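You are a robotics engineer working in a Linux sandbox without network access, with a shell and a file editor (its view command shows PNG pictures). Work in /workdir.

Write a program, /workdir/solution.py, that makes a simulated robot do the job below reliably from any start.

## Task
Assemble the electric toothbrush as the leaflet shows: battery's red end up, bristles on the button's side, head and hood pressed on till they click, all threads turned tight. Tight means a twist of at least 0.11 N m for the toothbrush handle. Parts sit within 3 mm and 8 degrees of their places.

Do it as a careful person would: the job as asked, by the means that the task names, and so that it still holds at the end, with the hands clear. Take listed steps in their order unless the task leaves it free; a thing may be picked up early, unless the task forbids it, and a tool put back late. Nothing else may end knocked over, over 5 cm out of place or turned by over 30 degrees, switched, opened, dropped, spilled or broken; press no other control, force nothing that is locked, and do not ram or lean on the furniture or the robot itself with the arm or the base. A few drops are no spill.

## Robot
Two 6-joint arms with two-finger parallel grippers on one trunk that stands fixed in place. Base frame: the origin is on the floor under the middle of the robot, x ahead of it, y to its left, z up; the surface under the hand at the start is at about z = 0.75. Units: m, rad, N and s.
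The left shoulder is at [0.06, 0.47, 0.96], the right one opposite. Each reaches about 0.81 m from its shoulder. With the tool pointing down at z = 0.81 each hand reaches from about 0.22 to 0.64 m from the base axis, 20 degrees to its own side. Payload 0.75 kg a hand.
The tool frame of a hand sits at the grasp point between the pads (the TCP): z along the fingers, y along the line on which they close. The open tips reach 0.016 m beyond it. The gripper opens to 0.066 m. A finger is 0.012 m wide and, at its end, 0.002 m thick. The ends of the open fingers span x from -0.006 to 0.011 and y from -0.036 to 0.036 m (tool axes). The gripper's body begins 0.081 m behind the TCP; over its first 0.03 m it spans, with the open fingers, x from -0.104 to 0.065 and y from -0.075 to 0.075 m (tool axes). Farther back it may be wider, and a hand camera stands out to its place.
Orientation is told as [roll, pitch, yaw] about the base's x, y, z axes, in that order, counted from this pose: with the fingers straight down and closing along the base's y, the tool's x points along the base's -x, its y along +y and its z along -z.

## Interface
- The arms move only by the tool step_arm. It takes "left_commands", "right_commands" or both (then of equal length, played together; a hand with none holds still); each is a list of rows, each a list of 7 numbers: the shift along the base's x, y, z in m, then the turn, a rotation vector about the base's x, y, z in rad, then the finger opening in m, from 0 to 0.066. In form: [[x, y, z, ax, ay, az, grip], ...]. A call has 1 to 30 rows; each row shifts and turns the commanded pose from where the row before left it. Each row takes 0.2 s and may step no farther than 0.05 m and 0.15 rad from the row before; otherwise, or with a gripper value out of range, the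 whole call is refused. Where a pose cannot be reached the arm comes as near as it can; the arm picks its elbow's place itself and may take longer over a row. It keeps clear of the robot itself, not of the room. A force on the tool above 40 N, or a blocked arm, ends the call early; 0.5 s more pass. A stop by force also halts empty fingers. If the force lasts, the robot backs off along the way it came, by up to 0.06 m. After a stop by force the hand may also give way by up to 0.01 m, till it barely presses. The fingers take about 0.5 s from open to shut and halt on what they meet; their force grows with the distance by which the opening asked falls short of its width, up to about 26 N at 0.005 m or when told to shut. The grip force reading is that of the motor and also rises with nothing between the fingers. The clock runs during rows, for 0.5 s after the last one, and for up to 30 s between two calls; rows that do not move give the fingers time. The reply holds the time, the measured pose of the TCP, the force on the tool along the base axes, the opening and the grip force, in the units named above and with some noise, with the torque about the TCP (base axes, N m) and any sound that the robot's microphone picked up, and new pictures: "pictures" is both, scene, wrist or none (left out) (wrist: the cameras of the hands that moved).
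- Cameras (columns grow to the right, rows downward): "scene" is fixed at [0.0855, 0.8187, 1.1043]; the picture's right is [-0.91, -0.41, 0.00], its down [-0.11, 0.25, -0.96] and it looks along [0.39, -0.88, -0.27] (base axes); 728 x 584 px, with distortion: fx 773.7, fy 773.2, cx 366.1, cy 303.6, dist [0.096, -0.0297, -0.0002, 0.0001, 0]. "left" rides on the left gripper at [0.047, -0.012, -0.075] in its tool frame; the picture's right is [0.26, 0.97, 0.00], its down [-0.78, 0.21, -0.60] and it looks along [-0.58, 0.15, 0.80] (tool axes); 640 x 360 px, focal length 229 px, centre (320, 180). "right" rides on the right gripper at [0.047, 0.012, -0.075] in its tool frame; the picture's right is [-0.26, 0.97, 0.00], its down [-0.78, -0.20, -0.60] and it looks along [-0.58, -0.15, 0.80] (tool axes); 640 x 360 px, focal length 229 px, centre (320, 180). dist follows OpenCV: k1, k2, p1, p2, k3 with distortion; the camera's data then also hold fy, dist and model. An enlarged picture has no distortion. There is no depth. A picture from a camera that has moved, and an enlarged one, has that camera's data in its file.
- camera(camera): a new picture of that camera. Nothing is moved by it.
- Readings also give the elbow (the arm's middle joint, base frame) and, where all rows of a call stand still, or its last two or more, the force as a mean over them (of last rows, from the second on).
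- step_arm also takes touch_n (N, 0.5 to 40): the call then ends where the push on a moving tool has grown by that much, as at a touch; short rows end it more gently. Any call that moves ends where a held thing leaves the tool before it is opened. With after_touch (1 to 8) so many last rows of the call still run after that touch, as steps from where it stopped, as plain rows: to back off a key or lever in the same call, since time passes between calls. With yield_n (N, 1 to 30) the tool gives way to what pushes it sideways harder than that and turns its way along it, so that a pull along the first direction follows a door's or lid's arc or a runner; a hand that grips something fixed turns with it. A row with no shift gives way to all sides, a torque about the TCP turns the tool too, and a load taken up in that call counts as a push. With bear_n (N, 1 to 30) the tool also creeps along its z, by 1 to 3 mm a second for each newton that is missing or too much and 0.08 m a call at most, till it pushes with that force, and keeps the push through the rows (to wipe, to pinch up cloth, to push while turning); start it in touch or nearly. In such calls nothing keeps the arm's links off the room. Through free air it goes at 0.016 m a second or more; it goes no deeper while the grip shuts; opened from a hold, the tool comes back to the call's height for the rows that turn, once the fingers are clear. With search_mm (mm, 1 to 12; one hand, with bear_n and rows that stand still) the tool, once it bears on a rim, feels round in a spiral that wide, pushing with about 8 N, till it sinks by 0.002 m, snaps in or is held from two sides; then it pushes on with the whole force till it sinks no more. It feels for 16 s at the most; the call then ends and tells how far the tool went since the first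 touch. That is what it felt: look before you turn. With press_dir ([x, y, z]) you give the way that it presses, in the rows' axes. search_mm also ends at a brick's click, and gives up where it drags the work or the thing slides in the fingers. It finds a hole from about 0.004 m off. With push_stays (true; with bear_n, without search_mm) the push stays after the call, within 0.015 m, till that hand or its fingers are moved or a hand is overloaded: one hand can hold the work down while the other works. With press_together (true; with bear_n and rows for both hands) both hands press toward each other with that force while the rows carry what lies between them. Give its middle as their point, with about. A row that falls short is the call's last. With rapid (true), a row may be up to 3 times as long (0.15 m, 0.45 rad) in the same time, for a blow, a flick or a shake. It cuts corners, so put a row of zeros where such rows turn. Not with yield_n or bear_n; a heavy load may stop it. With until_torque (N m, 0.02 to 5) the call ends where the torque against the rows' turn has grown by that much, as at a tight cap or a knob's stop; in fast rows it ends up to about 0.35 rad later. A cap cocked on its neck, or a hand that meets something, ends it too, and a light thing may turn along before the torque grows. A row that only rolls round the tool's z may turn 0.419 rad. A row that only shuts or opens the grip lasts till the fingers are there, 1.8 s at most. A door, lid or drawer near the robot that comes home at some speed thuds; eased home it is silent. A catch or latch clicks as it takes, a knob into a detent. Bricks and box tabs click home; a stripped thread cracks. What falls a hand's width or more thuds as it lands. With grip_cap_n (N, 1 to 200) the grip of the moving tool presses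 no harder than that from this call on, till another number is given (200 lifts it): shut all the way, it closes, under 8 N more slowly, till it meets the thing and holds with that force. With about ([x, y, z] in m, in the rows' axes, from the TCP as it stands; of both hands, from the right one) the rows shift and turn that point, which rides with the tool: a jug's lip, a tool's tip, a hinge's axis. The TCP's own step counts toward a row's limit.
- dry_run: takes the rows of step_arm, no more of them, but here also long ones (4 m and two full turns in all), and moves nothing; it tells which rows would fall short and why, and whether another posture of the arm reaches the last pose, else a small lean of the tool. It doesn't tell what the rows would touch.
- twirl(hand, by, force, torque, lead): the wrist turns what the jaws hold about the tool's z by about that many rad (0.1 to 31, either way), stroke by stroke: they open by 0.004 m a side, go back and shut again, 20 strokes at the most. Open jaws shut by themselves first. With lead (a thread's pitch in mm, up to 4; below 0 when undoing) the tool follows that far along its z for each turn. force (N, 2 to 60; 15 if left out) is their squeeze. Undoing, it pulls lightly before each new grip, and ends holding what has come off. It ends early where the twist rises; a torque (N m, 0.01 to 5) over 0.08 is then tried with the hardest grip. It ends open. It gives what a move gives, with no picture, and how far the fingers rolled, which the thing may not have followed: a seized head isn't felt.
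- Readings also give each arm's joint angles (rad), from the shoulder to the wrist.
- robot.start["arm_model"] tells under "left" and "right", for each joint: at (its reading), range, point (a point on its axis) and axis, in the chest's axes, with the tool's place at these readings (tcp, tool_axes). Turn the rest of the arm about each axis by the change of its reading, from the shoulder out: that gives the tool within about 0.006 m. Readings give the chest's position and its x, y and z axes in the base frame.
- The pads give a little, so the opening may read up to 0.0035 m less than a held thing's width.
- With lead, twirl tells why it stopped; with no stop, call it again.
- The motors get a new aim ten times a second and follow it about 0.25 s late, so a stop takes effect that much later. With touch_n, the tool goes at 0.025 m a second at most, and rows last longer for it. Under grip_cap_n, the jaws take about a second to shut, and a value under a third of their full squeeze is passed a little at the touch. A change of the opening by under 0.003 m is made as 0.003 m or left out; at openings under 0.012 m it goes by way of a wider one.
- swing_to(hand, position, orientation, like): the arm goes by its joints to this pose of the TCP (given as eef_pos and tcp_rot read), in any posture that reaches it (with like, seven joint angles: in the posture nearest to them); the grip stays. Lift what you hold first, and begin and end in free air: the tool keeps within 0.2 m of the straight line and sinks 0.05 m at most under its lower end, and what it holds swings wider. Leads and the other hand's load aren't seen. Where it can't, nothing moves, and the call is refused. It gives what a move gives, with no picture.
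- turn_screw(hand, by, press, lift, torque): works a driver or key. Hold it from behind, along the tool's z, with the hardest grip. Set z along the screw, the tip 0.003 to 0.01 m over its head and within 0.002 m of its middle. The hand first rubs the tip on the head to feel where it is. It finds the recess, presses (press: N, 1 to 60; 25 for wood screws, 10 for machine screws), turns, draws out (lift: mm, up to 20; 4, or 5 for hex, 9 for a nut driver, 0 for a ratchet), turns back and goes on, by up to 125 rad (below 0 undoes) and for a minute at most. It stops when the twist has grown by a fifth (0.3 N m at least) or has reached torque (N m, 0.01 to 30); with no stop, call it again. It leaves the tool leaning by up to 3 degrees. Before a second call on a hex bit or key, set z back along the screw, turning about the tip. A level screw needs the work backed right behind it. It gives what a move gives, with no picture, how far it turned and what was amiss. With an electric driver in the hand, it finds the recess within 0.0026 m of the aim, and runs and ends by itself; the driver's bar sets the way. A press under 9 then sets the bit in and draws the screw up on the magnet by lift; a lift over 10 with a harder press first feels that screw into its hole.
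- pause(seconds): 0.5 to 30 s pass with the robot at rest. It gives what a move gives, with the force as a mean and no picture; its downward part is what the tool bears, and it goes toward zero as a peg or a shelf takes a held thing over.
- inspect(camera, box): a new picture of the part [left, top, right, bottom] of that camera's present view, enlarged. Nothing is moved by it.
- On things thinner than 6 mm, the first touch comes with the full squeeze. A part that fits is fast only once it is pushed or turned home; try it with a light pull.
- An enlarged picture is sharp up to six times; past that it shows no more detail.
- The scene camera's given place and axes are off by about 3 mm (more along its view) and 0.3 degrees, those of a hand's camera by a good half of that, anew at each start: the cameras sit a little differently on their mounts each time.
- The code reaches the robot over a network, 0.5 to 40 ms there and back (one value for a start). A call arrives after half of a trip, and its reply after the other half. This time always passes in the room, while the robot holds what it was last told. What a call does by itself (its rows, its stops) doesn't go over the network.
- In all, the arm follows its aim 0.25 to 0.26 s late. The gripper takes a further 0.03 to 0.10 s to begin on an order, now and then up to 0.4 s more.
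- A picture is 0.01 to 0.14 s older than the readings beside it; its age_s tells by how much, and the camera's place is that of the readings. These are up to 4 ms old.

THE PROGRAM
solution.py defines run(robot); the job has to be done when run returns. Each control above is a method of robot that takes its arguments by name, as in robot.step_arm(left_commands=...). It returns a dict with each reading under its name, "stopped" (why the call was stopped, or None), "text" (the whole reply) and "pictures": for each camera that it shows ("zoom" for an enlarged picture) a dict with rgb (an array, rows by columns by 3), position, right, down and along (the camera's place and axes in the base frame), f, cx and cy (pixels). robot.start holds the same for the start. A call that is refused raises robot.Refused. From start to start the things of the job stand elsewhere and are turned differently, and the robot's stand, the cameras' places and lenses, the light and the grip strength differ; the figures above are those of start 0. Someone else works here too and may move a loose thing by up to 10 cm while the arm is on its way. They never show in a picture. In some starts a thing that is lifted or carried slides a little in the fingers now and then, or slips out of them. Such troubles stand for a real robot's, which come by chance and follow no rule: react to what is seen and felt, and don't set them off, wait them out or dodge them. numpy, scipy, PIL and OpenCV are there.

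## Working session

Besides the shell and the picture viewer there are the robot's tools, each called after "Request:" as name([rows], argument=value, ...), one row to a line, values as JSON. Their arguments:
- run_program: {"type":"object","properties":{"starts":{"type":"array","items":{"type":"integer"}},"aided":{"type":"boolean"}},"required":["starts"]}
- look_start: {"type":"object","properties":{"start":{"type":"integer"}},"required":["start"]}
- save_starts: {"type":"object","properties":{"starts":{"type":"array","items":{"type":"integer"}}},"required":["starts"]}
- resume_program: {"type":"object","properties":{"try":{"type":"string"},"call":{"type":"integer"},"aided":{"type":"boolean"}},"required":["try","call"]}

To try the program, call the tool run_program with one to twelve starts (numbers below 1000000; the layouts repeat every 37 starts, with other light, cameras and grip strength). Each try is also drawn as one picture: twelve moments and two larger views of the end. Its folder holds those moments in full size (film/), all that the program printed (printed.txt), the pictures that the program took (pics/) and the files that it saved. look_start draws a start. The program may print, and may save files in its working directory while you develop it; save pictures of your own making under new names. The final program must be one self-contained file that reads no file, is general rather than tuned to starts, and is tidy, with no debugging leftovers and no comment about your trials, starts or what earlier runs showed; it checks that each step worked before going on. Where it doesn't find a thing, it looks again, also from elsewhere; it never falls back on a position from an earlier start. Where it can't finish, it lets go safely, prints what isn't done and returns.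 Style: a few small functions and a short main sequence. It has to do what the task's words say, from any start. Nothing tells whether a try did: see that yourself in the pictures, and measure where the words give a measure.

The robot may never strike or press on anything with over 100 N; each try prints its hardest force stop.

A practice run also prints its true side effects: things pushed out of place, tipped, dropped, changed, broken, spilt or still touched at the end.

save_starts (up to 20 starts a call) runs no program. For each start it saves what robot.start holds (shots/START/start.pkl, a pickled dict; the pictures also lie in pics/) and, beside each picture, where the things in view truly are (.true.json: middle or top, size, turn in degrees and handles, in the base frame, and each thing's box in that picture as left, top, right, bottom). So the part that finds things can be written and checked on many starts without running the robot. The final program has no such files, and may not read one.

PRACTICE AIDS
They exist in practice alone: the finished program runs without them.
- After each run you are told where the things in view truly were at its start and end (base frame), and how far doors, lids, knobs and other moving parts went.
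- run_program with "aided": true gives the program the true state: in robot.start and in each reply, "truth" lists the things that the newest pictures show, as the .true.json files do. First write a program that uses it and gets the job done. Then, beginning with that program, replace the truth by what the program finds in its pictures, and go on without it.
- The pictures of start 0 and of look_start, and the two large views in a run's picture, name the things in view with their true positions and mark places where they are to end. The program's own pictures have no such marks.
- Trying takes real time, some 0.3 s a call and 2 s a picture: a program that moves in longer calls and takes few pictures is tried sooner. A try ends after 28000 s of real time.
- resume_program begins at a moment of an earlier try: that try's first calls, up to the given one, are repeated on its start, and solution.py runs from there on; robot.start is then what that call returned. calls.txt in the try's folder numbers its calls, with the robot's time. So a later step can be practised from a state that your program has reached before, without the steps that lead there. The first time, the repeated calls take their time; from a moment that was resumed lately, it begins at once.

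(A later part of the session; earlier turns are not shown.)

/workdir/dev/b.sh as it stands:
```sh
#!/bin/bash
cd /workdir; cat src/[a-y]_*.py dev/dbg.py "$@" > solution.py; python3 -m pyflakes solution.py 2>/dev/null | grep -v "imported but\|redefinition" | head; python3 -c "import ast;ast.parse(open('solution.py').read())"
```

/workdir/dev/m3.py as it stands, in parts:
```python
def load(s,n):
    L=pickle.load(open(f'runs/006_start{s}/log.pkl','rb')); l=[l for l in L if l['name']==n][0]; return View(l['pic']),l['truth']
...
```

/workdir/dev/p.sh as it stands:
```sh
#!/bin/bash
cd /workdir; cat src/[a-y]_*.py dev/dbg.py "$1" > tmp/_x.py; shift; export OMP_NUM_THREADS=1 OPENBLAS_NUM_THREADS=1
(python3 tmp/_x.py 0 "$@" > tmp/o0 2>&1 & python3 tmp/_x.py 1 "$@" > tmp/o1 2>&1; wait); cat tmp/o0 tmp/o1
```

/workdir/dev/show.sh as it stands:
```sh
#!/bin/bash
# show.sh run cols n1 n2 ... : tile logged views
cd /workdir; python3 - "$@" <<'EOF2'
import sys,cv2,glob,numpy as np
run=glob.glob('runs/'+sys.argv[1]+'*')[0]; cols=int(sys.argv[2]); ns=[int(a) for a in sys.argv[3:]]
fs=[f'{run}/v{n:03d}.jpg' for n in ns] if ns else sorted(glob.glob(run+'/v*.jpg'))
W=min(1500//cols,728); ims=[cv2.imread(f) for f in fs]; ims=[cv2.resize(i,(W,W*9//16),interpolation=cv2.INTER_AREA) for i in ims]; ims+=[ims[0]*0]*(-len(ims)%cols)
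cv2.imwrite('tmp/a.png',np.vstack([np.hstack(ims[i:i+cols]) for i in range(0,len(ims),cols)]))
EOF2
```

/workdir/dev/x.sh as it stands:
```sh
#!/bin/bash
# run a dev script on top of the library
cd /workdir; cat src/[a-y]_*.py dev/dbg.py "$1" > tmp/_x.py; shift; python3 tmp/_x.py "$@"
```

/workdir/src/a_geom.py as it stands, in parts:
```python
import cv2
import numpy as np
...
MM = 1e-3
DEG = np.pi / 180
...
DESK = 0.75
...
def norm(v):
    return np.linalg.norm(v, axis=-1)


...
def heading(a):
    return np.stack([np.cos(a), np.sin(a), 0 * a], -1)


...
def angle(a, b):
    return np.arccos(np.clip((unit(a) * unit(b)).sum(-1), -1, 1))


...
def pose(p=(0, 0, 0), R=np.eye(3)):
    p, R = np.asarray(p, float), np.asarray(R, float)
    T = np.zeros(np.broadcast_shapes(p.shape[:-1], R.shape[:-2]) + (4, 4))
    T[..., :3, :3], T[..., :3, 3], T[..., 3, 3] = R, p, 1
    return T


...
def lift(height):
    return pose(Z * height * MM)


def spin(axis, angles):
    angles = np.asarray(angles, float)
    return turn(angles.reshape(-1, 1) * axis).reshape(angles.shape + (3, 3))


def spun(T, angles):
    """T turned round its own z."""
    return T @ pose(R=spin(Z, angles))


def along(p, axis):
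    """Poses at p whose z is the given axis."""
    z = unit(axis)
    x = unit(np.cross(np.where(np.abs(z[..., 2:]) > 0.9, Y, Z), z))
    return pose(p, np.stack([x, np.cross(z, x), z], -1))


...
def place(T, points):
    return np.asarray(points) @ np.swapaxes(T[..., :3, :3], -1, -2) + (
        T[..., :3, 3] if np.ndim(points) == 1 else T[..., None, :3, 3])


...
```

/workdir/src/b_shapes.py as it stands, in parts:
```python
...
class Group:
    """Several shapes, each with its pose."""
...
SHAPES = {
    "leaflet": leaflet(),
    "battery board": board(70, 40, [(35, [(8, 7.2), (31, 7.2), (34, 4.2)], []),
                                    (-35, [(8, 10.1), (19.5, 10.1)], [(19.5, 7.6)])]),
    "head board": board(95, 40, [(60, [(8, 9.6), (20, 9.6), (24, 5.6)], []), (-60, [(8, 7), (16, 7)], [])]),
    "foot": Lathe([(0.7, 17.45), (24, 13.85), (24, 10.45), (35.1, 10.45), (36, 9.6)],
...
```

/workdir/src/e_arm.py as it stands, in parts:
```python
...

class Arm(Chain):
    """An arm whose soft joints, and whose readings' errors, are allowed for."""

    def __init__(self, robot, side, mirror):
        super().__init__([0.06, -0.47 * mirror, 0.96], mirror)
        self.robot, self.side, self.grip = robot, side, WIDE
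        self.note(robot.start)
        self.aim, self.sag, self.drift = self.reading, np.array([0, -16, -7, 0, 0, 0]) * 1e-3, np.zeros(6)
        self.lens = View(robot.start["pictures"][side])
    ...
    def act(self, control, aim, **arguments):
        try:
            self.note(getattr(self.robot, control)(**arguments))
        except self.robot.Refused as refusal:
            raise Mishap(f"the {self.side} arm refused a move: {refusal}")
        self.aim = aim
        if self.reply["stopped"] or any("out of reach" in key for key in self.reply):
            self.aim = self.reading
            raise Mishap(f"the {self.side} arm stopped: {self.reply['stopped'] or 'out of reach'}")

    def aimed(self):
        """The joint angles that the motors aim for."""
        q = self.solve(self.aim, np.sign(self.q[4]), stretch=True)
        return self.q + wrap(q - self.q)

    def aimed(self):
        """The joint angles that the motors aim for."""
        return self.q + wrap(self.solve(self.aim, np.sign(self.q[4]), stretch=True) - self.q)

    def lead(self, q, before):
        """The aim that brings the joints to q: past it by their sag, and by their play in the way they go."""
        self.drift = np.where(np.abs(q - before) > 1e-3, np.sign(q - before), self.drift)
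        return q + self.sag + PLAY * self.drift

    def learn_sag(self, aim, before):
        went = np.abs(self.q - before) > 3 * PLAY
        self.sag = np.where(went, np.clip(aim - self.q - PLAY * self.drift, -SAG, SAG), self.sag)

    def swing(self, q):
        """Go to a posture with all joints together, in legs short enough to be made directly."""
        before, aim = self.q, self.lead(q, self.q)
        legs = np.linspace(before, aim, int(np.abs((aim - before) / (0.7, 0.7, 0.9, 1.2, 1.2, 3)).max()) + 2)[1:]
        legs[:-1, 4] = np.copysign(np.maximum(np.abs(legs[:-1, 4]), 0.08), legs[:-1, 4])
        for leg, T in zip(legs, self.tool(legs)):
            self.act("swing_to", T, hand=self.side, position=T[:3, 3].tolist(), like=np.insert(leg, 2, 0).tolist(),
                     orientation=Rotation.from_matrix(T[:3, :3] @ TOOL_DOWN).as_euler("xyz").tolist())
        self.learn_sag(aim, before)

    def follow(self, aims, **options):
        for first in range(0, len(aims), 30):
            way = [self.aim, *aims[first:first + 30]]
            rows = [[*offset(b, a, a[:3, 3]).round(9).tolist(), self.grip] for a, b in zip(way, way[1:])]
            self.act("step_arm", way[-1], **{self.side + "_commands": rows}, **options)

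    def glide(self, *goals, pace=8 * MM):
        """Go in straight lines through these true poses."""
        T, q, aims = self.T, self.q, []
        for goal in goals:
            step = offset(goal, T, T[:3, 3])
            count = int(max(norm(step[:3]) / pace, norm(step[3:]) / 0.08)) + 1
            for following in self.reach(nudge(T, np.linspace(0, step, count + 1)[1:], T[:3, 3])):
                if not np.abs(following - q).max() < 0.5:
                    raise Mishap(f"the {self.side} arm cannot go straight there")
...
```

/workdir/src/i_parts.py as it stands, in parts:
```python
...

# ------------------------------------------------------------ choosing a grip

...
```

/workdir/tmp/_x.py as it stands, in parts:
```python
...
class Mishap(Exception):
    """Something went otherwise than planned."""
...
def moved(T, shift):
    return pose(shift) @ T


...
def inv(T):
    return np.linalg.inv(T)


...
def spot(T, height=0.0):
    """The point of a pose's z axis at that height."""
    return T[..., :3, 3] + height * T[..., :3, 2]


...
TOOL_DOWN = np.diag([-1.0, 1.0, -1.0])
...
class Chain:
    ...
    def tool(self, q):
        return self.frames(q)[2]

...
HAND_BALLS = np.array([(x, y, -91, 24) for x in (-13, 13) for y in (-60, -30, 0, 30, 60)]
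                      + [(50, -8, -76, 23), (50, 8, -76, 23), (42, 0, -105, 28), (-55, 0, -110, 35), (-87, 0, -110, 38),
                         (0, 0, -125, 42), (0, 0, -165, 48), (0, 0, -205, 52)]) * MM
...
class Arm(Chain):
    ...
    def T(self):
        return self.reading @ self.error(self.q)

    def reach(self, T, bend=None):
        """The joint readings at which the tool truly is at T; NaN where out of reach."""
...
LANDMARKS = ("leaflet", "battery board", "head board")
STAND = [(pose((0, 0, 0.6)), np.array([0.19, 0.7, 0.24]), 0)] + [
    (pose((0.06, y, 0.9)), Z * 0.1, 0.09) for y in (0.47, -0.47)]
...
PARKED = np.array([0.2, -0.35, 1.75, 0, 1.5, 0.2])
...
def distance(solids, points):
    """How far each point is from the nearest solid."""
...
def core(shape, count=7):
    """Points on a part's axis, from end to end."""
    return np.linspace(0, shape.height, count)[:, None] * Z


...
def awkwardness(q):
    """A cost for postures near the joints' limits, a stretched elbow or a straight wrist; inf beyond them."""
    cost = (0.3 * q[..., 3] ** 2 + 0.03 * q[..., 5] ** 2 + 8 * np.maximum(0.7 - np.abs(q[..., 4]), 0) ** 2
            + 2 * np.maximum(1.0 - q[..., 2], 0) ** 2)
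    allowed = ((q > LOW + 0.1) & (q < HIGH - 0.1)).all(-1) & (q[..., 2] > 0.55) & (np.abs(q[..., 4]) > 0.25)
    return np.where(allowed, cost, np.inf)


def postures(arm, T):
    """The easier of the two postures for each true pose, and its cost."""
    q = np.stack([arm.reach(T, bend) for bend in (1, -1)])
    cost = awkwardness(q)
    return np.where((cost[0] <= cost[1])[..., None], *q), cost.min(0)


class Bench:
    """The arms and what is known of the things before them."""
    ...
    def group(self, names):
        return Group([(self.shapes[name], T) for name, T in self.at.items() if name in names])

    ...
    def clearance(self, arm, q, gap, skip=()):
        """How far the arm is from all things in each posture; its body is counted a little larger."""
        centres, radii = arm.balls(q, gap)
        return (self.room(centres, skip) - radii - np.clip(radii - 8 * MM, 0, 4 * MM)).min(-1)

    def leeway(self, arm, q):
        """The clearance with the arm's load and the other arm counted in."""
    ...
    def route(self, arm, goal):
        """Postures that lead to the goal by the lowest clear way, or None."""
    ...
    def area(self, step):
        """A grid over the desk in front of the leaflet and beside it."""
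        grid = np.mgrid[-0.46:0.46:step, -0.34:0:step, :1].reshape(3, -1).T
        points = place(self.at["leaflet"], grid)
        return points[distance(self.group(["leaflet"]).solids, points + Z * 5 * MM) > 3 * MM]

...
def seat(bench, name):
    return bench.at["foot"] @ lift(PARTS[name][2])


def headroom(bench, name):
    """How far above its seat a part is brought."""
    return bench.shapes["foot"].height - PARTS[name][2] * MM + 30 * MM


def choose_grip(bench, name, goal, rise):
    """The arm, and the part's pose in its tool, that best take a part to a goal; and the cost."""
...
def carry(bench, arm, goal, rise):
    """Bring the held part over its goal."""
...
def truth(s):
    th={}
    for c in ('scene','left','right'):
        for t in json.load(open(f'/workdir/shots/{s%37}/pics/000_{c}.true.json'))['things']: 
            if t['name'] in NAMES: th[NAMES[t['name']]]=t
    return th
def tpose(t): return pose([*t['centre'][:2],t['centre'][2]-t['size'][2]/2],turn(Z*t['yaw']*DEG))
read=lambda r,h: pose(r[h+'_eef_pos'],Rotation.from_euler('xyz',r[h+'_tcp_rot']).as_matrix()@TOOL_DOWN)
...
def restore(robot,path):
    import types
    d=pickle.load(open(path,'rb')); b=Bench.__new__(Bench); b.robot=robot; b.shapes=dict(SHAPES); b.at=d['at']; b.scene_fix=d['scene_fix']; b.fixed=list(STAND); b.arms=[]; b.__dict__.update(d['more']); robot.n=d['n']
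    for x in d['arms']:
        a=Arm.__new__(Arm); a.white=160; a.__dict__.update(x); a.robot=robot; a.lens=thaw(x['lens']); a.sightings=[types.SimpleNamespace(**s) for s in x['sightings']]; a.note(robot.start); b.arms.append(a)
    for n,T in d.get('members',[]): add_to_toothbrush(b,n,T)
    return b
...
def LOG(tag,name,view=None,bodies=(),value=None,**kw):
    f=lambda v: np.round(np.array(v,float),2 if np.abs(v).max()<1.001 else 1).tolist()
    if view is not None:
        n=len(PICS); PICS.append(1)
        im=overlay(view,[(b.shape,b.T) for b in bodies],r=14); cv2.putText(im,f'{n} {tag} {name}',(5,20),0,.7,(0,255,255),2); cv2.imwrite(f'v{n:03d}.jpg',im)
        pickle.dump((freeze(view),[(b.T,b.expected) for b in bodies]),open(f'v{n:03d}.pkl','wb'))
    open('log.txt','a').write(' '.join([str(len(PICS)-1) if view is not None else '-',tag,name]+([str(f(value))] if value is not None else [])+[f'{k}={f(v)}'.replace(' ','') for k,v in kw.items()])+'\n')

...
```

```bash
cd /workdir && tail -4 runs/037_start42/calls.txt; cat > dev/t.py <<'EOF'
class R:
    Refused=KeyError
r=R(); r.start=pickle.load(open('shots/5/start.pkl','rb')); f='runs/037_start42/keep_examined.pkl'; b=restore(r,f); d=pickle.load(open(f,'rb'))
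for a,x in zip(b.arms,d['arms']): a.q=x['q']; a.reading=x['reading']
cost,arm,hold=choose_grip(b,'hood',seat(b,'hood'),headroom(b,'hood')); arm.gap=.022
arm.q=postures(arm,moved(b.at.pop('hood')@inv(hold),Z*.04))[0]; arm.hold=hold; arm.load='hood'
goal=carry(b,arm,seat(b,'hood'),headroom(b,'hood')); print(arm.q,goal)
q=arm.q
for w in b.route(arm,goal):
    print('leg')
    for x in np.linspace(q,w,7): T=arm.tool(x); print(x.round(2),spot(T),T[:3,2].round(1),round(b.leeway(arm,x),3))
    q=w
EOF
dev/x.sh dev/t.py
```

```text
450 461.1 s step_arm
451 462.0 s step_arm
452 462.9 s step_arm
453 463.6 s step_arm
[0.625 0.242 2.182 0.183 0.821 2.257] [ 0.816  0.223  2.23  -0.321 -0.951  0.258]
leg
[0.63 0.24 2.18 0.18 0.82 2.26] [ 0.294 -0.268  0.814] [-0.2  0.1 -1. ] 0.038
[0.66 0.22 2.18 0.09 0.55 1.94] [ 0.342 -0.24   0.824] [ 0.1  0.2 -1. ] 0.033
[0.69 0.19 2.18 0.   0.29 1.62] [ 0.382 -0.204  0.852] [ 0.4  0.3 -0.9] 0.057
[ 0.72  0.16  2.18 -0.09  0.02  1.3 ] [ 0.407 -0.164  0.896] [ 0.5  0.5 -0.7] 0.064
[ 0.75  0.13  2.18 -0.18 -0.25  0.98] [ 0.415 -0.124  0.951] [ 0.6  0.6 -0.5] 0.037
[ 0.79  0.11  2.18 -0.27 -0.52  0.66] [ 0.402 -0.089  1.013] [ 0.6  0.8 -0.2] 0.026
[ 0.82  0.08  2.18 -0.36 -0.78  0.34] [ 0.371 -0.064  1.076] [0.5 0.9 0.1] 0.078
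leg
[ 0.82  0.08  2.18 -0.36 -0.78  0.34] [ 0.371 -0.064  1.076] [0.5 0.9 0.1] 0.078
[ 0.82  0.11  2.19 -0.35 -0.81  0.33] [ 0.371 -0.064  1.066] [0.5 0.9 0.1] 0.068
[ 0.82  0.13  2.2  -0.35 -0.84  0.31] [ 0.371 -0.064  1.056] [0.5 0.9 0.1] 0.057
[ 0.82  0.15  2.2  -0.34 -0.87  0.3 ] [ 0.371 -0.064  1.046] [0.5 0.9 0.1] 0.047
[ 0.82  0.18  2.21 -0.33 -0.9   0.29] [ 0.371 -0.064  1.036] [0.5 0.9 0. ] 0.038
[ 0.82  0.2   2.22 -0.33 -0.92  0.27] [ 0.371 -0.064  1.026] [0.5 0.9 0. ] 0.028
[ 0.82  0.22  2.23 -0.32 -0.95  0.26] [ 0.371 -0.065  1.017] [0.5 0.9 0. ] 0.018
```

```bash
cd /workdir && python3 - <<'EOF'
p='src/e_arm.py'; s=open(p).read()
a=s.index('    def swing(self, q):'); b=s.index('    def follow(')
s=s[:a]+'''    def swing(self, q):
        """Go to a posture with all joints together, in short legs that end with the wrist bent."""
        before, aim = self.q, self.lead(q, self.q)
        way = np.linspace(before, aim, 100, endpoint=False)
        way = way[np.abs(way[:, 4]) > 0.25]
        count = int(np.abs((aim - before) / (0.7, 0.7, 0.9, 1.2, 1.2, 3)).max()) + 1
        for leg in [*way[np.arange(1, count) * len(way) // count], aim]:
            T = self.tool(leg)
            try:
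                self.act("swing_to", T, hand=self.side, position=T[:3, 3].tolist(), like=np.insert(leg, 2, 0).tolist(),
                         orientation=Rotation.from_matrix(T[:3, :3] @ TOOL_DOWN).as_euler("xyz").tolist())
            except Refusal:
                LOG('refused', self.side, q=self.q, to=leg)
                self.steer(leg)
        self.learn_sag(aim, before)

    def steer(self, *aims, **options):
        """Lead the joints' aim evenly through these postures."""
        way = [self.aimed()]
        for aim in aims:
            way += list(np.linspace(way[-1], aim, int(np.abs(aim - way[-1]) @ (18, 18, 12, 8, 8, 7.5)) + 2)[1:])
        self.follow(self.tool(way[1:]), **options)

'''+s[b:]
s=s.replace('raise Mishap(f"the {self.side} arm refused a move: {refusal}")','raise Refusal(f"the {self.side} arm refused a move: {refusal}")')
s=s.replace('''class Arm(Chain):''','''class Refusal(Mishap):
    """The robot did not take an order."""


class Arm(Chain):''')
open(p,'w').write(s)
EOF
sed -i "s/; bench.arms\[1\].shift.*//" dev/e12.py; dev/b.sh dev/e12.py
```

```text
(no output)
```

Request:
resume_program(try="037_start42", call=433, aided=true)

```text
start 42: the program ran to its end; ended at 533 s after 107 calls; force stops 0; side effects: none; picture: runs/038_start42/film.png
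truly, at the start (base frame, m): toothbrush foot middle [0.369, -0.039, 0.768], turned -75.0 degrees; toothbrush battery middle [0.357, 0.152, 0.783], turned 74.0 degrees; colour ring middle [0.384, -0.124, 0.77], turned -90.0 degrees; toothbrush handle middle [0.33, 0.083, 0.771], turned -3.0 degrees; brush head middle [0.383, -0.184, 0.79], turned -90.0 degrees; toothbrush hood middle [0.299, -0.263, 0.762], turned -7.0 degrees; toothbrush leaflet middle [0.549, 0.005, 0.883], turned -87.0 degrees; battery board middle [0.359, 0.145, 0.767], turned -85.0 degrees; brush head board middle [0.384, -0.184, 0.762], turned -90.0 degrees; hand soap pump middle [0.726, -0.186, 0.937], slid to -0.0 (shut 0.0, open 0.013); hand soap bottle collar middle [0.734, -0.193, 0.836], turned -132.0 degrees; pointed cap middle [0.727, -0.065, 0.841], turned -90.0 degrees; hand soap bottle middle [0.734, -0.193, 0.828], turned -132.0 degrees; round cap middle [0.733, -0.099, 0.829], turned -82.0 degrees; saline bottle middle [0.727, -0.065, 0.787], turned -90.0 degrees; cooling lotion bottle middle [0.733, -0.099, 0.788], turned -82.0 degrees
truly, at the end (base frame, m): toothbrush foot middle [0.363, -0.04, 0.768], turned 103.0 degrees; colour ring middle [0.363, -0.041, 0.861], turned -95.0 degrees; toothbrush handle middle [0.363, -0.04, 0.828], turned -45.0 degrees; brush head middle [0.363, -0.041, 0.897], turned -39.0 degrees; toothbrush hood middle [0.363, -0.04, 0.892], turned 79.0 degrees; brush head board middle [0.383, -0.185, 0.762], turned -89.0 degrees; toothbrush leaflet middle [0.549, 0.005, 0.883], turned -87.0 degrees; battery board middle [0.359, 0.145, 0.767], turned -85.0 degrees; pointed cap middle [0.727, -0.065, 0.841], turned -90.0 degrees; round cap middle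 [0.733, -0.099, 0.829], turned -82.0 degrees; hand soap pump middle [0.726, -0.186, 0.937], slid to -0.0 (shut 0.0, open 0.013); saline bottle middle [0.727, -0.065, 0.787], turned -90.0 degrees; hand soap bottle collar middle [0.734, -0.193, 0.836], turned -132.0 degrees; cooling lotion bottle middle [0.733, -0.099, 0.788], turned -82.0 degrees; hand soap bottle middle [0.734, -0.193, 0.828], turned -132.0 degrees
truly, parts that move: hand soap pump slides from 0 (shut) to 13 (open) mm: -0 at the start, -0 to -0 on the way, -0 at the end
from 037_start42/keep_examined.pkl 0.0
[brought @459]
[mid @517]
[down @526]
[hood @540]
```

```bash
cd /workdir && cat runs/038_start42/log.txt | sed 's/, /,/g; s/  */ /g'
```

```text
 grip hood right 2.16 90
0 sight hood 0.6
 adv 15.3/2.5 11.1/2.7 7.5/3.1 4.5/1.2 1.8/0.9 -0.0/0.8
- grasp hood miss=[0.26,-0.8,-0.03] turn=[0.4,-1.0,-0.0]
- gap hood gap=22.3 force=33.4
 adv 7.8/0.9 7.3/3.1 2.9/0.9 0.6/0.1
 adv 23.6/0.2 15.9/0.5 8.2/0.5 -0.3/0.8
- refused right q=[0.7,0.2,2.2,0.0,0.3,1.6] to=[0.8,0.1,2.2,-0.3,-0.8,0.3]
1 load hood 0.62 change=[-0.2,-1.6,-1.1,1.0,-0.4,0.0]
2 measure hood [0.48,0.47]
3 measure hood [0.48,0.47] change=[0.22,-0.02,-0.06,0.03,0.73,0.0] off=[-0.6,-2.2,205.5] tilt=[-0.18,-0.7]
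 adv 15.7/2.4 9.8/2.2 6.9/1.8 3.5/1.2 0.2/1.3
4 measure hood [0.43,0.3]
5 measure hood [0.43,0.3] change=[-0.8,0.65,0.43,-0.04,-0.15,-0.26] off=[2.4,4.4,189.2] tilt=[0.36,0.05]
 adv 16.1/1.2 12.1/1.2 9.0/1.2 6.2/1.2 1.7/2.1 1.3/0.7 0.1/1.0
6 measure hood [0.5,0.4]
7 measure hood [0.5,0.4] change=[0.05,0.29,0.06,-0.02,0.14,0.01] off=[-2.9,-2.8,186.9] tilt=[0.63,-0.13]
 adv 16.4/1.7 13.1/1.1 10.7/0.9 6.6/1.3 3.4/1.4 0.8/1.8 -1.7/0.5
8 measure hood [0.36,0.37]
9 measure hood [0.36,0.37] change=[-0.37,-0.26,0.04,0.02,0.71,0.21] off=[-0.8,-1.7,185.9] tilt=[1.2,0.5]
 adv 11.0/1.8 6.9/1.3 3.7/1.7 1.0/0.6 -1.2/0.7
 adv 17.3/0.3 14.3/0.7 11.3/0.5 8.6/0.8 7.0/1.1 3.1/1.1 -0.3/0.4
 sunk 149.66533493984102
10 measure hood [0.35,0.17]
11 measure hood [0.35,0.17] change=[0.9,-0.7,3.5,0.2,1.0,-0.5] off=[5.5,8.9,152.5] tilt=[1.6,1.3]
 adv 29.0/6.7 27.3/2.6 26.9/0.8 23.2/0.2 19.8/0.8 16.1/1.0 11.7/1.4 7.1/1.9 3.3/1.0 0.8/0.7 1.0/0.7 0.3/0.6
 sunk 122.0639750077317
12 measure hood [0.54,0.3]
13 measure hood [0.54,0.3] change=[-0.5,0.8,-3.8,-0.2,-2.2,0.4] off=[-5.7,-8.0,118.8] tilt=[1.2,-0.7]
 adv 17.4/3.2 13.3/1.7 9.7/0.0 7.5/0.6 4.3/0.4 1.7/0.5 -0.5/0.6
 sunk 98.45343882507285
14 measure hood [0.52,0.38]
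15 measure hood [0.52,0.38] change=[0.05,-0.12,-0.14,0.05,0.3,-0.01] off=[-0.2,-0.3,100.6] tilt=[1.1,-0.8]
 f 3 tip [ -0.1 -0.2 100.2] rot [ 0.2 -0.2 -0.2] F [-1.3,-2.7,4.0] gap 0.0223 dq [ 0. -5. -4. -4. 9. 3.]
 f 6 tip [ 0.6 -0.6 99.9] rot [ 0.1 -0.5 -0.2] F [-1.6,-2.3,10.2] gap 0.0223 dq [ 2. 1. 1. -4. 14. 7.]
 f 9 tip [ 0.7 -0.6 99.6] rot [ 0.1 -0.5 -0.2] F [-0.5,-1.5,14.4] gap 0.0223 dq [ 2. 6. 5. -5. 21. 7.]
 f 12 tip [ 0.6 -0.7 99.4] rot [ 0.2 -0.3 -0.2] F [1.7,1.9,15.7] gap 0.0223 dq [ 2. 13. 9. -6. 27. 3.]
 !531 step_arm {'heard': 'snap'}
 f 15 tip [ 0.7 -1.1 98.4] rot [-0. -0.4 0. ] F [-1.8,-0.2,20.2] gap 0.0223 dq [ 6. 18. 14. 2. 30. 4.]
16 measure hood [0.5,0.31]
17 measure hood [0.5,0.31] change=[-0.57,-0.14,0.18,-0.02,0.07,-0.03] off=[3.4,2.3,99.1] tilt=[0.66,-0.73]
 truth [('foot',[0.363,-0.041,0.768],103.0,0),('hood',[0.365,-0.042,0.891],79.0,1)]
 f 8 tip [ 3.5 2.3 99.2] rot [-0. -0.5 -0. ] F [0.8,0.7,6.6] gap 0.0223 dq [ 6. 3. 4. 4. 18. 4.]
 f 0 tip [ 3.7 2.3 99.6] rot [-0. -0.5 -0. ] F [-1.4,-1.9,-0.8] gap 0.0223 dq [ 6. -16. -7. 7. 4. 5.]
 truth [('foot',[0.363,-0.04,0.768],103.0,0),('hood',[0.363,-0.04,0.892],79.0,0)]
18 sight foot 0.29
```

```bash
cd /workdir && dev/show.sh 038 2 4 5 10 11
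```

```text
(no output)
```

View /workdir/tmp/a.png

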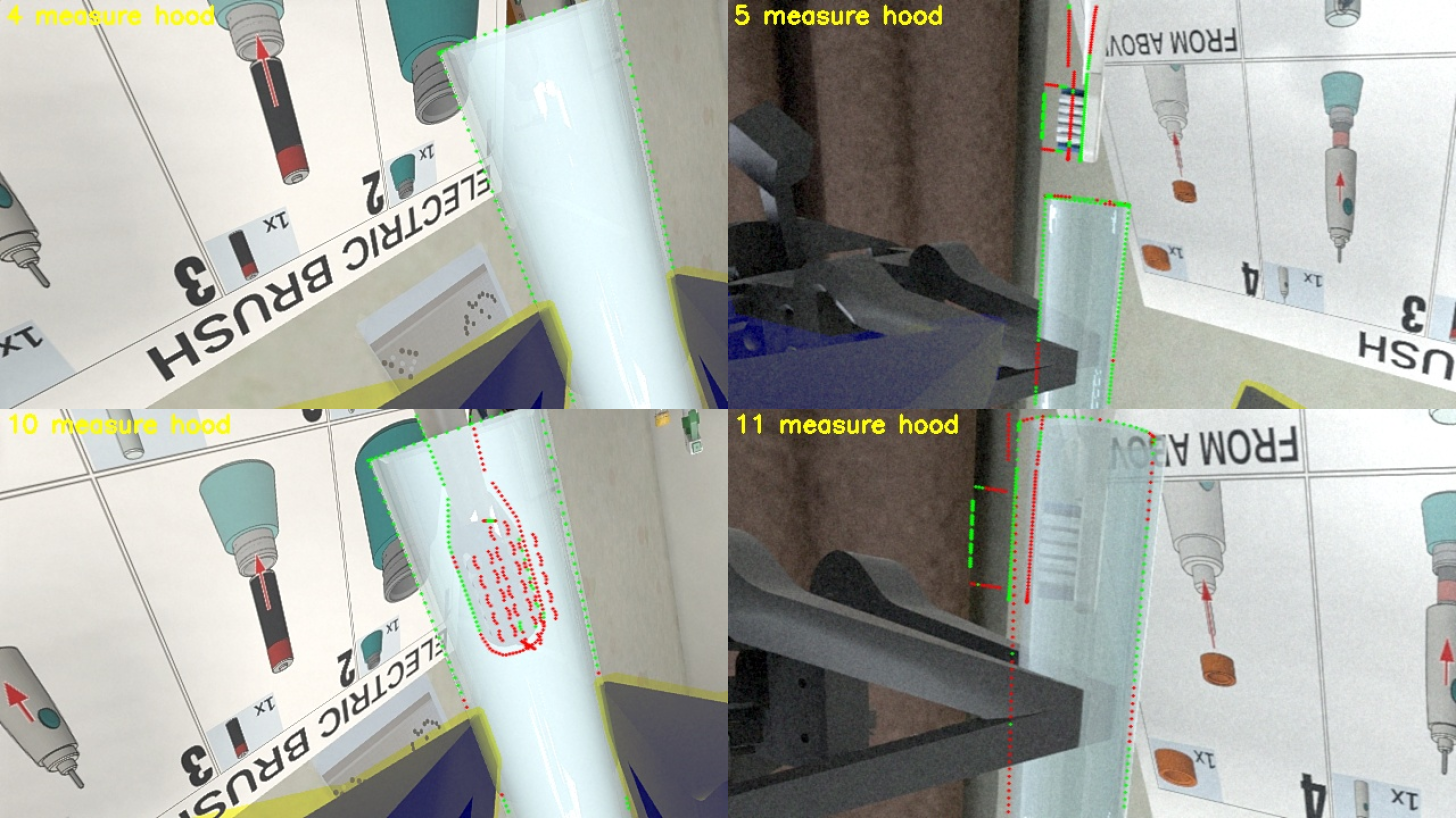

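```bash
cd /workdir && cp src/i_parts.py old/i_parts_v1.py && python3 - <<'EOF'
s=open('src/i_parts.py').read()
a=s.index('# ------------------------------------------------------------ choosing a grip')
open('src/i_parts.py','w').write(s[:a].rstrip()+'\n')
EOF
cat > src/j_grips.py <<'EOF'


# ------------------------------------------------- choosing grips and places

# In millimetres: where along a part it may be held, and its thickness there; how high above the desk it is let go and
# where it then sits; and, for each shoulder of the toothbrush that it must pass, a height above it and one past it.
Part = namedtuple("Part", "heights thickness release seat gates")
PARTS = {"foot": Part((30,), 21, 0, 0, ()),
         "battery": Part((41, 37), 14.2, 12, 6, ((45, 30),)),
         "handle": Part((30, 23, 70), 27.5, 29.5, 29, ((65, 50), (44, 32))),
         "ring": Part((4.5,), 16.5, 109, 107, ((141, 127), (122, 112.5))),
         "head": Part((20, 15), 11, 115, 115, ((141, 126),)),
         "hood": Part((30, 38, 22, 50, 64), 24, 100, 99, ((189, 172), (124, 104.5)))}
TILTS = np.array([-125, -90, -70, -55, -45, -30, 0, 20, 35, 45, 55, 62, 70, 80, 90, 105, 125]) * DEG
SPINS = np.arange(48) * np.pi / 24
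STAND_OFF = 60 * MM
PAD = np.array([3, 0, 9]) * MM


def opening(name, spare=12):
    return (PARTS[name].thickness + spare) * MM


def grips(name):
    """The part's pose in the tool's frame for each way to hold it, and the cost of each at each spin round the part."""
    shape, heights = SHAPES[name], PARTS[name].heights
    tilt, height, depth = (a.ravel() for a in np.meshgrid(TILTS, heights, (5, 9, 12)))
    holds = pose((3 * X + depth[:, None] * Z) * MM, spin(Y, np.pi + tilt)) @ pose(-Z * height[:, None] * MM)
    axis = place(holds, core(shape, 20))
    fits = (distance(shape.solids, place(inv(holds), HAND_BALLS[:, :3])) > HAND_BALLS[:, 3] + 3 * MM).all(1)
    fits &= ((axis[..., 2] > 22 * MM - STAND_OFF) | (np.abs(axis[..., 0]) > 30 * MM)).all(1)
    cost = np.abs(tilt - 40 * DEG) + (tilt < 0) + 0.06 * depth + 0.02 * np.abs(height - heights[0])
    cost = cost[:, None] + 0 * SPINS
    if name == "head":
        bristles = -spun(holds[:, None], -SPINS)[..., :3, 1]
        askew = angle(bristles, -holds[:, None, :3, 0])
        cost += np.where((np.abs(bristles[..., 1]) > 0.3) & (np.abs(tilt[:, None]) < 60 * DEG), np.inf, np.minimum(askew, 1.2))
    return holds[fits], cost[fits]


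def effort(bench, arm, name, tools, rise):
    """What it costs to have the tool at each of these poses, to rise from there and to draw back."""
    shape, tools = tools.shape[:-2], tools.reshape(-1, 4, 4)
    q, cost = postures(arm, tools)
    back = -tools[:, :3, 2] * STAND_OFF
    for shift, spare in ((0 * back, 0), (back / 3, 2 * MM), (back, 6 * MM), (0 * back + Z * rise, 2 * MM)):
        k = np.flatnonzero(cost < 8)
        if len(k):
            there = arm.reach(moved(tools[k], shift[k]), np.sign(q[k, 4]))
            room = bench.clearance(arm, there, opening(name), [name]) - spare
            cost[k] += 0.4 * awkwardness(there) + np.where(room > 0, 0.6 * np.exp(-np.abs(room) / (3 * MM)), np.inf)
            cost[k] += np.where(np.abs(there - q[k]).max(1) < 0.8, 0, np.inf)
    return np.where(cost < 8, cost, np.inf).reshape(shape)


def efforts(bench, name, T, rise=40 * MM):
    """The effort at a part's pose for each arm, each grip and each spin round the part."""
    tools = spun(T, SPINS) @ inv(grips(name)[0])[:, None]
    return np.array([effort(bench, arm, name, tools, rise) for arm in bench.arms])


def choose_grip(bench, name, take, put):
    """From the efforts at two places: the least cost, with its arm and the part's pose in that tool."""
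    holds, liking = grips(name)
    cost = liking + take + (put if name == "head" else put.min(2, keepdims=True))
    a, h, s = np.unravel_index(cost.argmin(), cost.shape)
    return cost.min(), bench.arms[a], spun(holds[h], -SPINS[s])


def goal_on_toothbrush(bench, name):
    """Where a part is let go, and how far above that it is brought."""
    part = PARTS[name]
    return bench.at["foot"] @ lift(part.release), (part.gates[0][0] + 22 - part.release) * MM


def free_points(bench, name):
    """Points that are surely on the desk, as they lie no farther out than the boards do, and the room round each."""
    frame = bench.at["leaflet"]
    corners = np.vstack([place(inv(frame) @ bench.at[board], bench.shapes[board].members[0][0].points)
                         for board in LANDMARKS[1:] if board in bench.at])
    points = bench.area(0.01)
    local = place(inv(frame), points)
    points = points[(local[:, 1] > corners[:, 1].min() + 20 * MM) & (np.abs(local[:, 0]) < np.abs(corners[:, 0]).max())]
    return points, distance(bench.group(set(bench.at) - {name}).solids, points + Z * 5 * MM)


def from_above(arm, points, height):
    """The posture with the fingers straight down at a height over each point (mm), and the wrist's roll at zero."""
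    q = arm.reach(pose(points + Z * height * MM, TOOL_DOWN), 1)
    return q * (1, 1, 1, 1, 1, 0)


def screwing_effort(arm, points):
    return sum(awkwardness(from_above(arm, points, height)) for height in (105, 165))


def choose_site(bench):
    """Where the foot should stand for the work, if it is not well enough where it is."""
    points, room = free_points(bench, "foot")
    here = spot(bench.at["foot"])
    points = np.vstack([here, points])
    room = np.r_[distance(bench.group(set(bench.at) - {"foot"}).solids, here + Z * 5 * MM), room]
    far = np.max([norm((points - arm.shoulder)[:, :2]) for arm in bench.arms], 0)
    cost = (np.min([screwing_effort(arm, points) for arm in bench.arms], 0) * 3 + 6 * np.maximum(far - 0.66, 0)
            + np.exp((35 * MM - room) / 0.01) + norm(points - here))
    best = 1 + np.where(room > 27 * MM, cost, np.inf)[1:].argmin()
    LOG('site', '', here=here, cost=cost[0], best=points[best], there=cost[best])
    return pose(points[best]) if cost[0] > cost[best] + 0.8 else None


def resting_places(bench, name):
    """Poses on the bare desk from which a part is likely to be taken more easily, the most promising first."""
    shape = SHAPES[name]
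    points, room = free_points(bench, name)
    solids = bench.group(set(bench.at) - {name}).solids
    if name in ("ring", "head"):
        poses = pose(points, spin(Z, -np.pi / 2))
    else:
        axes = heading(np.array([130, 155, 180, 205, 230]) * DEG)
        poses = along(points[:, None] + Z * shape.radius + axes * -shape.height / 2, axes).reshape(-1, 4, 4)
        poses = poses[norm(spot(poses, shape.height)[:, None, :2] - points[:, :2]).min(1) < 0.015]
    axis = place(poses, core(shape))
    room = distance(solids, axis * (1, 1, 0) + Z * (DESK + 5 * MM)).min(1) - shape.radius
    far = np.sort([norm(axis[:, 3] - arm.shoulder) for arm in bench.arms], 0)
    cost = np.exp((20 * MM - room) / 0.01) + 8 * np.maximum(far[0] - 0.52, 0) + 3 * far[1]
    cost += np.exp((0.07 - norm((axis[:, 3] - spot(bench.at["foot"]))[:, :2])) / 0.025)
    poses = poses[room > 4 * MM][np.argsort(cost[room > 4 * MM])]
    while len(poses):
        yield poses[0]
        poses = poses[norm(place(poses, core(shape, 2)) - place(poses[0], core(shape, 2))).max(1) > 0.045]


def choose_stopover(bench, name, take, put=None):
    """The best place at which to set a part down on its way: the cost of the harder leg, the pose, the arm and the hold."""
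    best = np.inf, None, None, None
    for count, T in zip(range(12), resting_places(bench, name)):
        between = efforts(bench, name, T)
        first, arm, hold = choose_grip(bench, name, take, between)
        cost = first - 1.5 if put is None else max(first - 1.5, choose_grip(bench, name, between, put)[0])
        if cost < best[0]:
            best = cost, T, arm, hold
        if best[0] < 2.2 + 0.4 * count:
            break
    return best
EOF
sed -i 's/^import cv2$/from collections import namedtuple\n\nimport cv2/' src/a_geom.py
cat > dev/t3.py <<'EOF'
class R:
    Refused=KeyError
LOG=lambda *a,**k: None
def tp(n,t,flip):
    if t['tilt']<20: return tpose(t)
    h=SHAPES[n].height; ax=heading((t['yaw']+90+180*flip)*DEG)*np.sin(t['tilt']*DEG)+Z*np.cos(t['tilt']*DEG)
    return along(np.array(t['centre'])-ax*h/2,ax)
for s in range(int(sys.argv[1]),37,2):
    r=R(); r.start=pickle.load(open(f'shots/{s}/start.pkl','rb')); b=Bench(r); th=truth(s); b.fixed=list(STAND); t0=time.time()
    for a in b.arms: a.q=PARKED
    b.at={n:tp(n,t,0) for n,t in th.items()}; L=b.at['leaflet']; b.at['leaflet']=pose((*L[:2,3],DESK),L[:3,:3])
    out=f'{s:2d}'; site=choose_site(b)
    if site is not None:
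        c,arm,hold=choose_grip(b,'foot',efforts(b,'foot',b.at['foot']),efforts(b,'foot',site)); out+=f' foot{c:.1f}->{spot(site)[:2].round(2)}'; b.at['foot']=site
    out+=f" top{min(screwing_effort(a,spot(b.at['foot'])) for a in b.arms):.2f}"
    for n in ('battery','handle','ring','head','hood'):
        if n=='head': b.at['foot']=pose(spot(b.at['foot']),spin(Z,-np.pi/2))
        if n in th:
            put=efforts(b,n,*goal_on_toothbrush(b,n)); out+=' |'
            for flip in range(1+(th[n]['tilt']>20)):
                b.at[n]=tp(n,th[n],flip); take=efforts(b,n,b.at[n]); c,arm,hold=choose_grip(b,n,take,put)
                out+=f' {c:.1f}{arm.side[0]}{np.degrees(np.arctan2(-hold[0,2],-hold[2,2])):.0f}' if c<9 else ' X'
                if c>4: out+=f'({choose_stopover(b,n,take,put)[0]:.1f})' if take.min()<9 else '(NOTAKE)'
            del b.at[n]
        else: out+=' | -'
        st=b.shapes['foot']; T=lift(24 if n=='handle' else PARTS[n].seat); b.shapes['foot']=Group(getattr(st,'members',[(st,pose())])+[(SHAPES[n],T)],max(st.height,T[2,3]+SHAPES[n].height)/MM,17.45)
    print(out,f'{time.time()-t0:.0f}s',flush=True)
EOF
time dev/p.sh dev/t3.py
```

```text
 0 top0.00 | X(1.9) 2.8l70 | 1.3l70 1.6l70 | 1.2l20 | 1.2l20 | 2.3l90 6.4l-90(3.6) 12s
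 2 top0.01 | 1.0l70 | 1.8l70 2.0l70 | 1.2l20 | 6.2l62(1.6) | 3.1r90 1.7r90 11s
 4 top0.02 | 1.0l-0 | 1.0l70 2.7l55 | 1.3l20 | 1.7l35 | 2.9r90 4.0r90 7s
 6 top0.00 | 1.1l-0 | 1.0l70 3.1l90 | 1.2l20 | 1.4l35 | 2.3r90 2.3r90 8s
 8 top0.00 | X(6.5) 2.7l70 | 1.1l70 X(2.5) | 1.2l20 | 3.6r35 | 1.3r35 14s
10 foot0.8->[ 0.42 -0.07] top0.00 | 1.2l20 | 1.5r70 1.4r70 | 1.5r-0 | X(2.6) | 2.4r90 1.2r80 10s
12 foot0.8->[0.42 0.03] top0.21 | 0.9l20 | 2.4l90 1.8l70 | 1.4r20 | 5.3r62(inf) | 1.6r90 1.7r80 12s
14 top0.00 | X(2.9) 5.7l70(1.8) | 2.4l62 3.1l70 | 1.5l-0 | 1.2l20 | 2.3l80 1.7r90 10s
16 foot0.9->[0.45 0.05] top0.38 | 1.6l70 3.0l70 | 1.3l70 2.4l70 | 1.6r35 | X(2.4) | 1.4r90 2.5r90 10s
18 foot0.8->[0.43 0.08] top0.00 | 0.9l20 | 2.0l70 1.3l70 | 1.6r35 | 2.9r35 | 1.6r90 2.1r90 9s
20 foot0.7->[ 0.38 -0.03] top0.00 | 6.2r-55(2.5) 3.0l70 | 2.1l70 1.2l70 | 1.5r-0 | 1.3r20 | 1.9r80 1.9r80 10s
22 top0.00 | 1.0l62 | 1.7l70 1.0l70 | 1.3l20 | 1.0l20 | 4.0r90(4.3) 4.1r90(4.3) 20s
24 top0.00 | 1.0l-0 | 1.3l70 1.6l70 | 1.3l20 | 1.8r20 | 1.7l70 1.7r90 9s
26 top0.22 | 2.3l70 X(NOTAKE) | 1.9l70 1.0l70 | 1.7l35 | 3.9r55 | 1.8r80 2.5r90 8s
28 top0.00 | X(NOTAKE) X(10.9) | 1.1l70 1.5l70 | 1.2l20 | 2.0l20 | 2.3r90 1.6r90 13s
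30 top0.00 | 1.1l-0 | 1.3l62 1.7l62 | 1.5l-0 | 1.1l20 | 1.4r90 2.4r90 8s
32 top0.00 | 1.0l-0 | 1.3l62 2.0l70 | 2.0r35 | 1.1l20 | 1.8r90 1.6r90 9s
34 foot1.0->[0.31 0.14] top0.00 | 3.1l70 2.0l55 | 2.0l62 3.1l62 | 1.4l20 | 1.6l20 | 2.1r90 2.1l70 10s
36 top0.00 | 1.1l-0 | 1.9l62 1.5l62 | 1.5l-0 | 1.2l20 | 2.1l90 2.2l70 8s
 1 top0.00 | 1.7l70 2.0l70 | 3.1l70 1.5l70 | 1.2l20 | X(inf) | 1.7r80 1.6r80 15s
 3 top0.00 | 0.9l62 | X(1.7) 2.2l70 | 1.4l20 | 1.2l20 | 2.0r90 1.6r90 9s
 5 top0.00 | 1.1l20 | 1.5l70 1.8l70 | 1.5r-0 | 1.4r-0 | 1.4r80 2.1r80 9s
 7 top0.00 | 1.0l-0 | 2.3l90 1.3l70 | 1.3l20 | 1.3l20 | 1.3l35 8s
 9 top0.00 | 1.1l-0 | 2.3l62 1.2l70 | 1.4l20 | 1.2l20 | 1.7r90 1.8r90 9s
11 top0.09 | 1.0l70 | 1.8l70 1.5l70 | 1.3l20 | 1.2l20 | 3.1l55 X(inf) 14s
13 top0.00 | 1.0l-0 | 1.5l70 1.7l70 | 1.2l20 | 2.0r20 | 1.7r80 2.2r80 8s
15 top0.20 | 0.8l20 | 1.1l70 2.5l70 | 1.6l20 | 3.5r35 | 1.6r90 1.7r90 8s
17 top0.00 | 1.0l-0 | 2.0l62 3.7l90 | 1.5r-0 | 1.4r-0 | 1.4r80 2.8r90 9s
19 foot0.9->[0.34 0.13] top0.00 | 1.1l-0 | 3.2l70 2.4l70 | 1.5l-0 | 1.6l20 | 1.8l80 1.6r90 10s
21 top0.03 | 1.0l-0 | 1.7l70 2.5l70 | 1.2l20 | 2.0r20 | 1.4r80 1.8r80 9s
23 top0.06 | 2.8l70 2.4r70 | 2.3l80 1.1l70 | 1.6r20 | 2.6r20 | 1.9r90 1.5r80 9s
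25 top0.00 | 1.7l70 7.8l-55(3.6) | 1.7l70 1.4l70 | 1.5l-0 | 1.0l20 | 2.7r90 1.7r90 10s
27 foot0.7->[0.4  0.02] top0.25 | 0.8l20 | 1.6l70 1.6l70 | 1.4r20 | 1.4r20 | 1.4r80 2.4r80 9s
29 foot0.8->[0.37 0.02] top0.03 | 1.0l70 | 1.4l70 2.0l70 | 1.5r20 | 1.8r20 | 1.5r35 10s
31 top0.00 | 1.1l-0 | 3.9l70 1.6l62 | 1.4l20 | 1.4l20 | 2.0r90 1.8r90 9s
33 foot1.0->[0.31 0.14] top0.00 | X(2.2) 2.2l62 | 2.2l55 1.7l62 | 1.5l20 | 1.1l20 | 1.7l80 2.1l80 13s
35 top0.00 | 1.0l-0 | 1.8l62 4.3l80(3.1) | 1.4l20 | 1.3l20 | 1.8r80 2.2r80 11s
real	3m19.798s
user	6m13.855s
sys	0m3.428s
```

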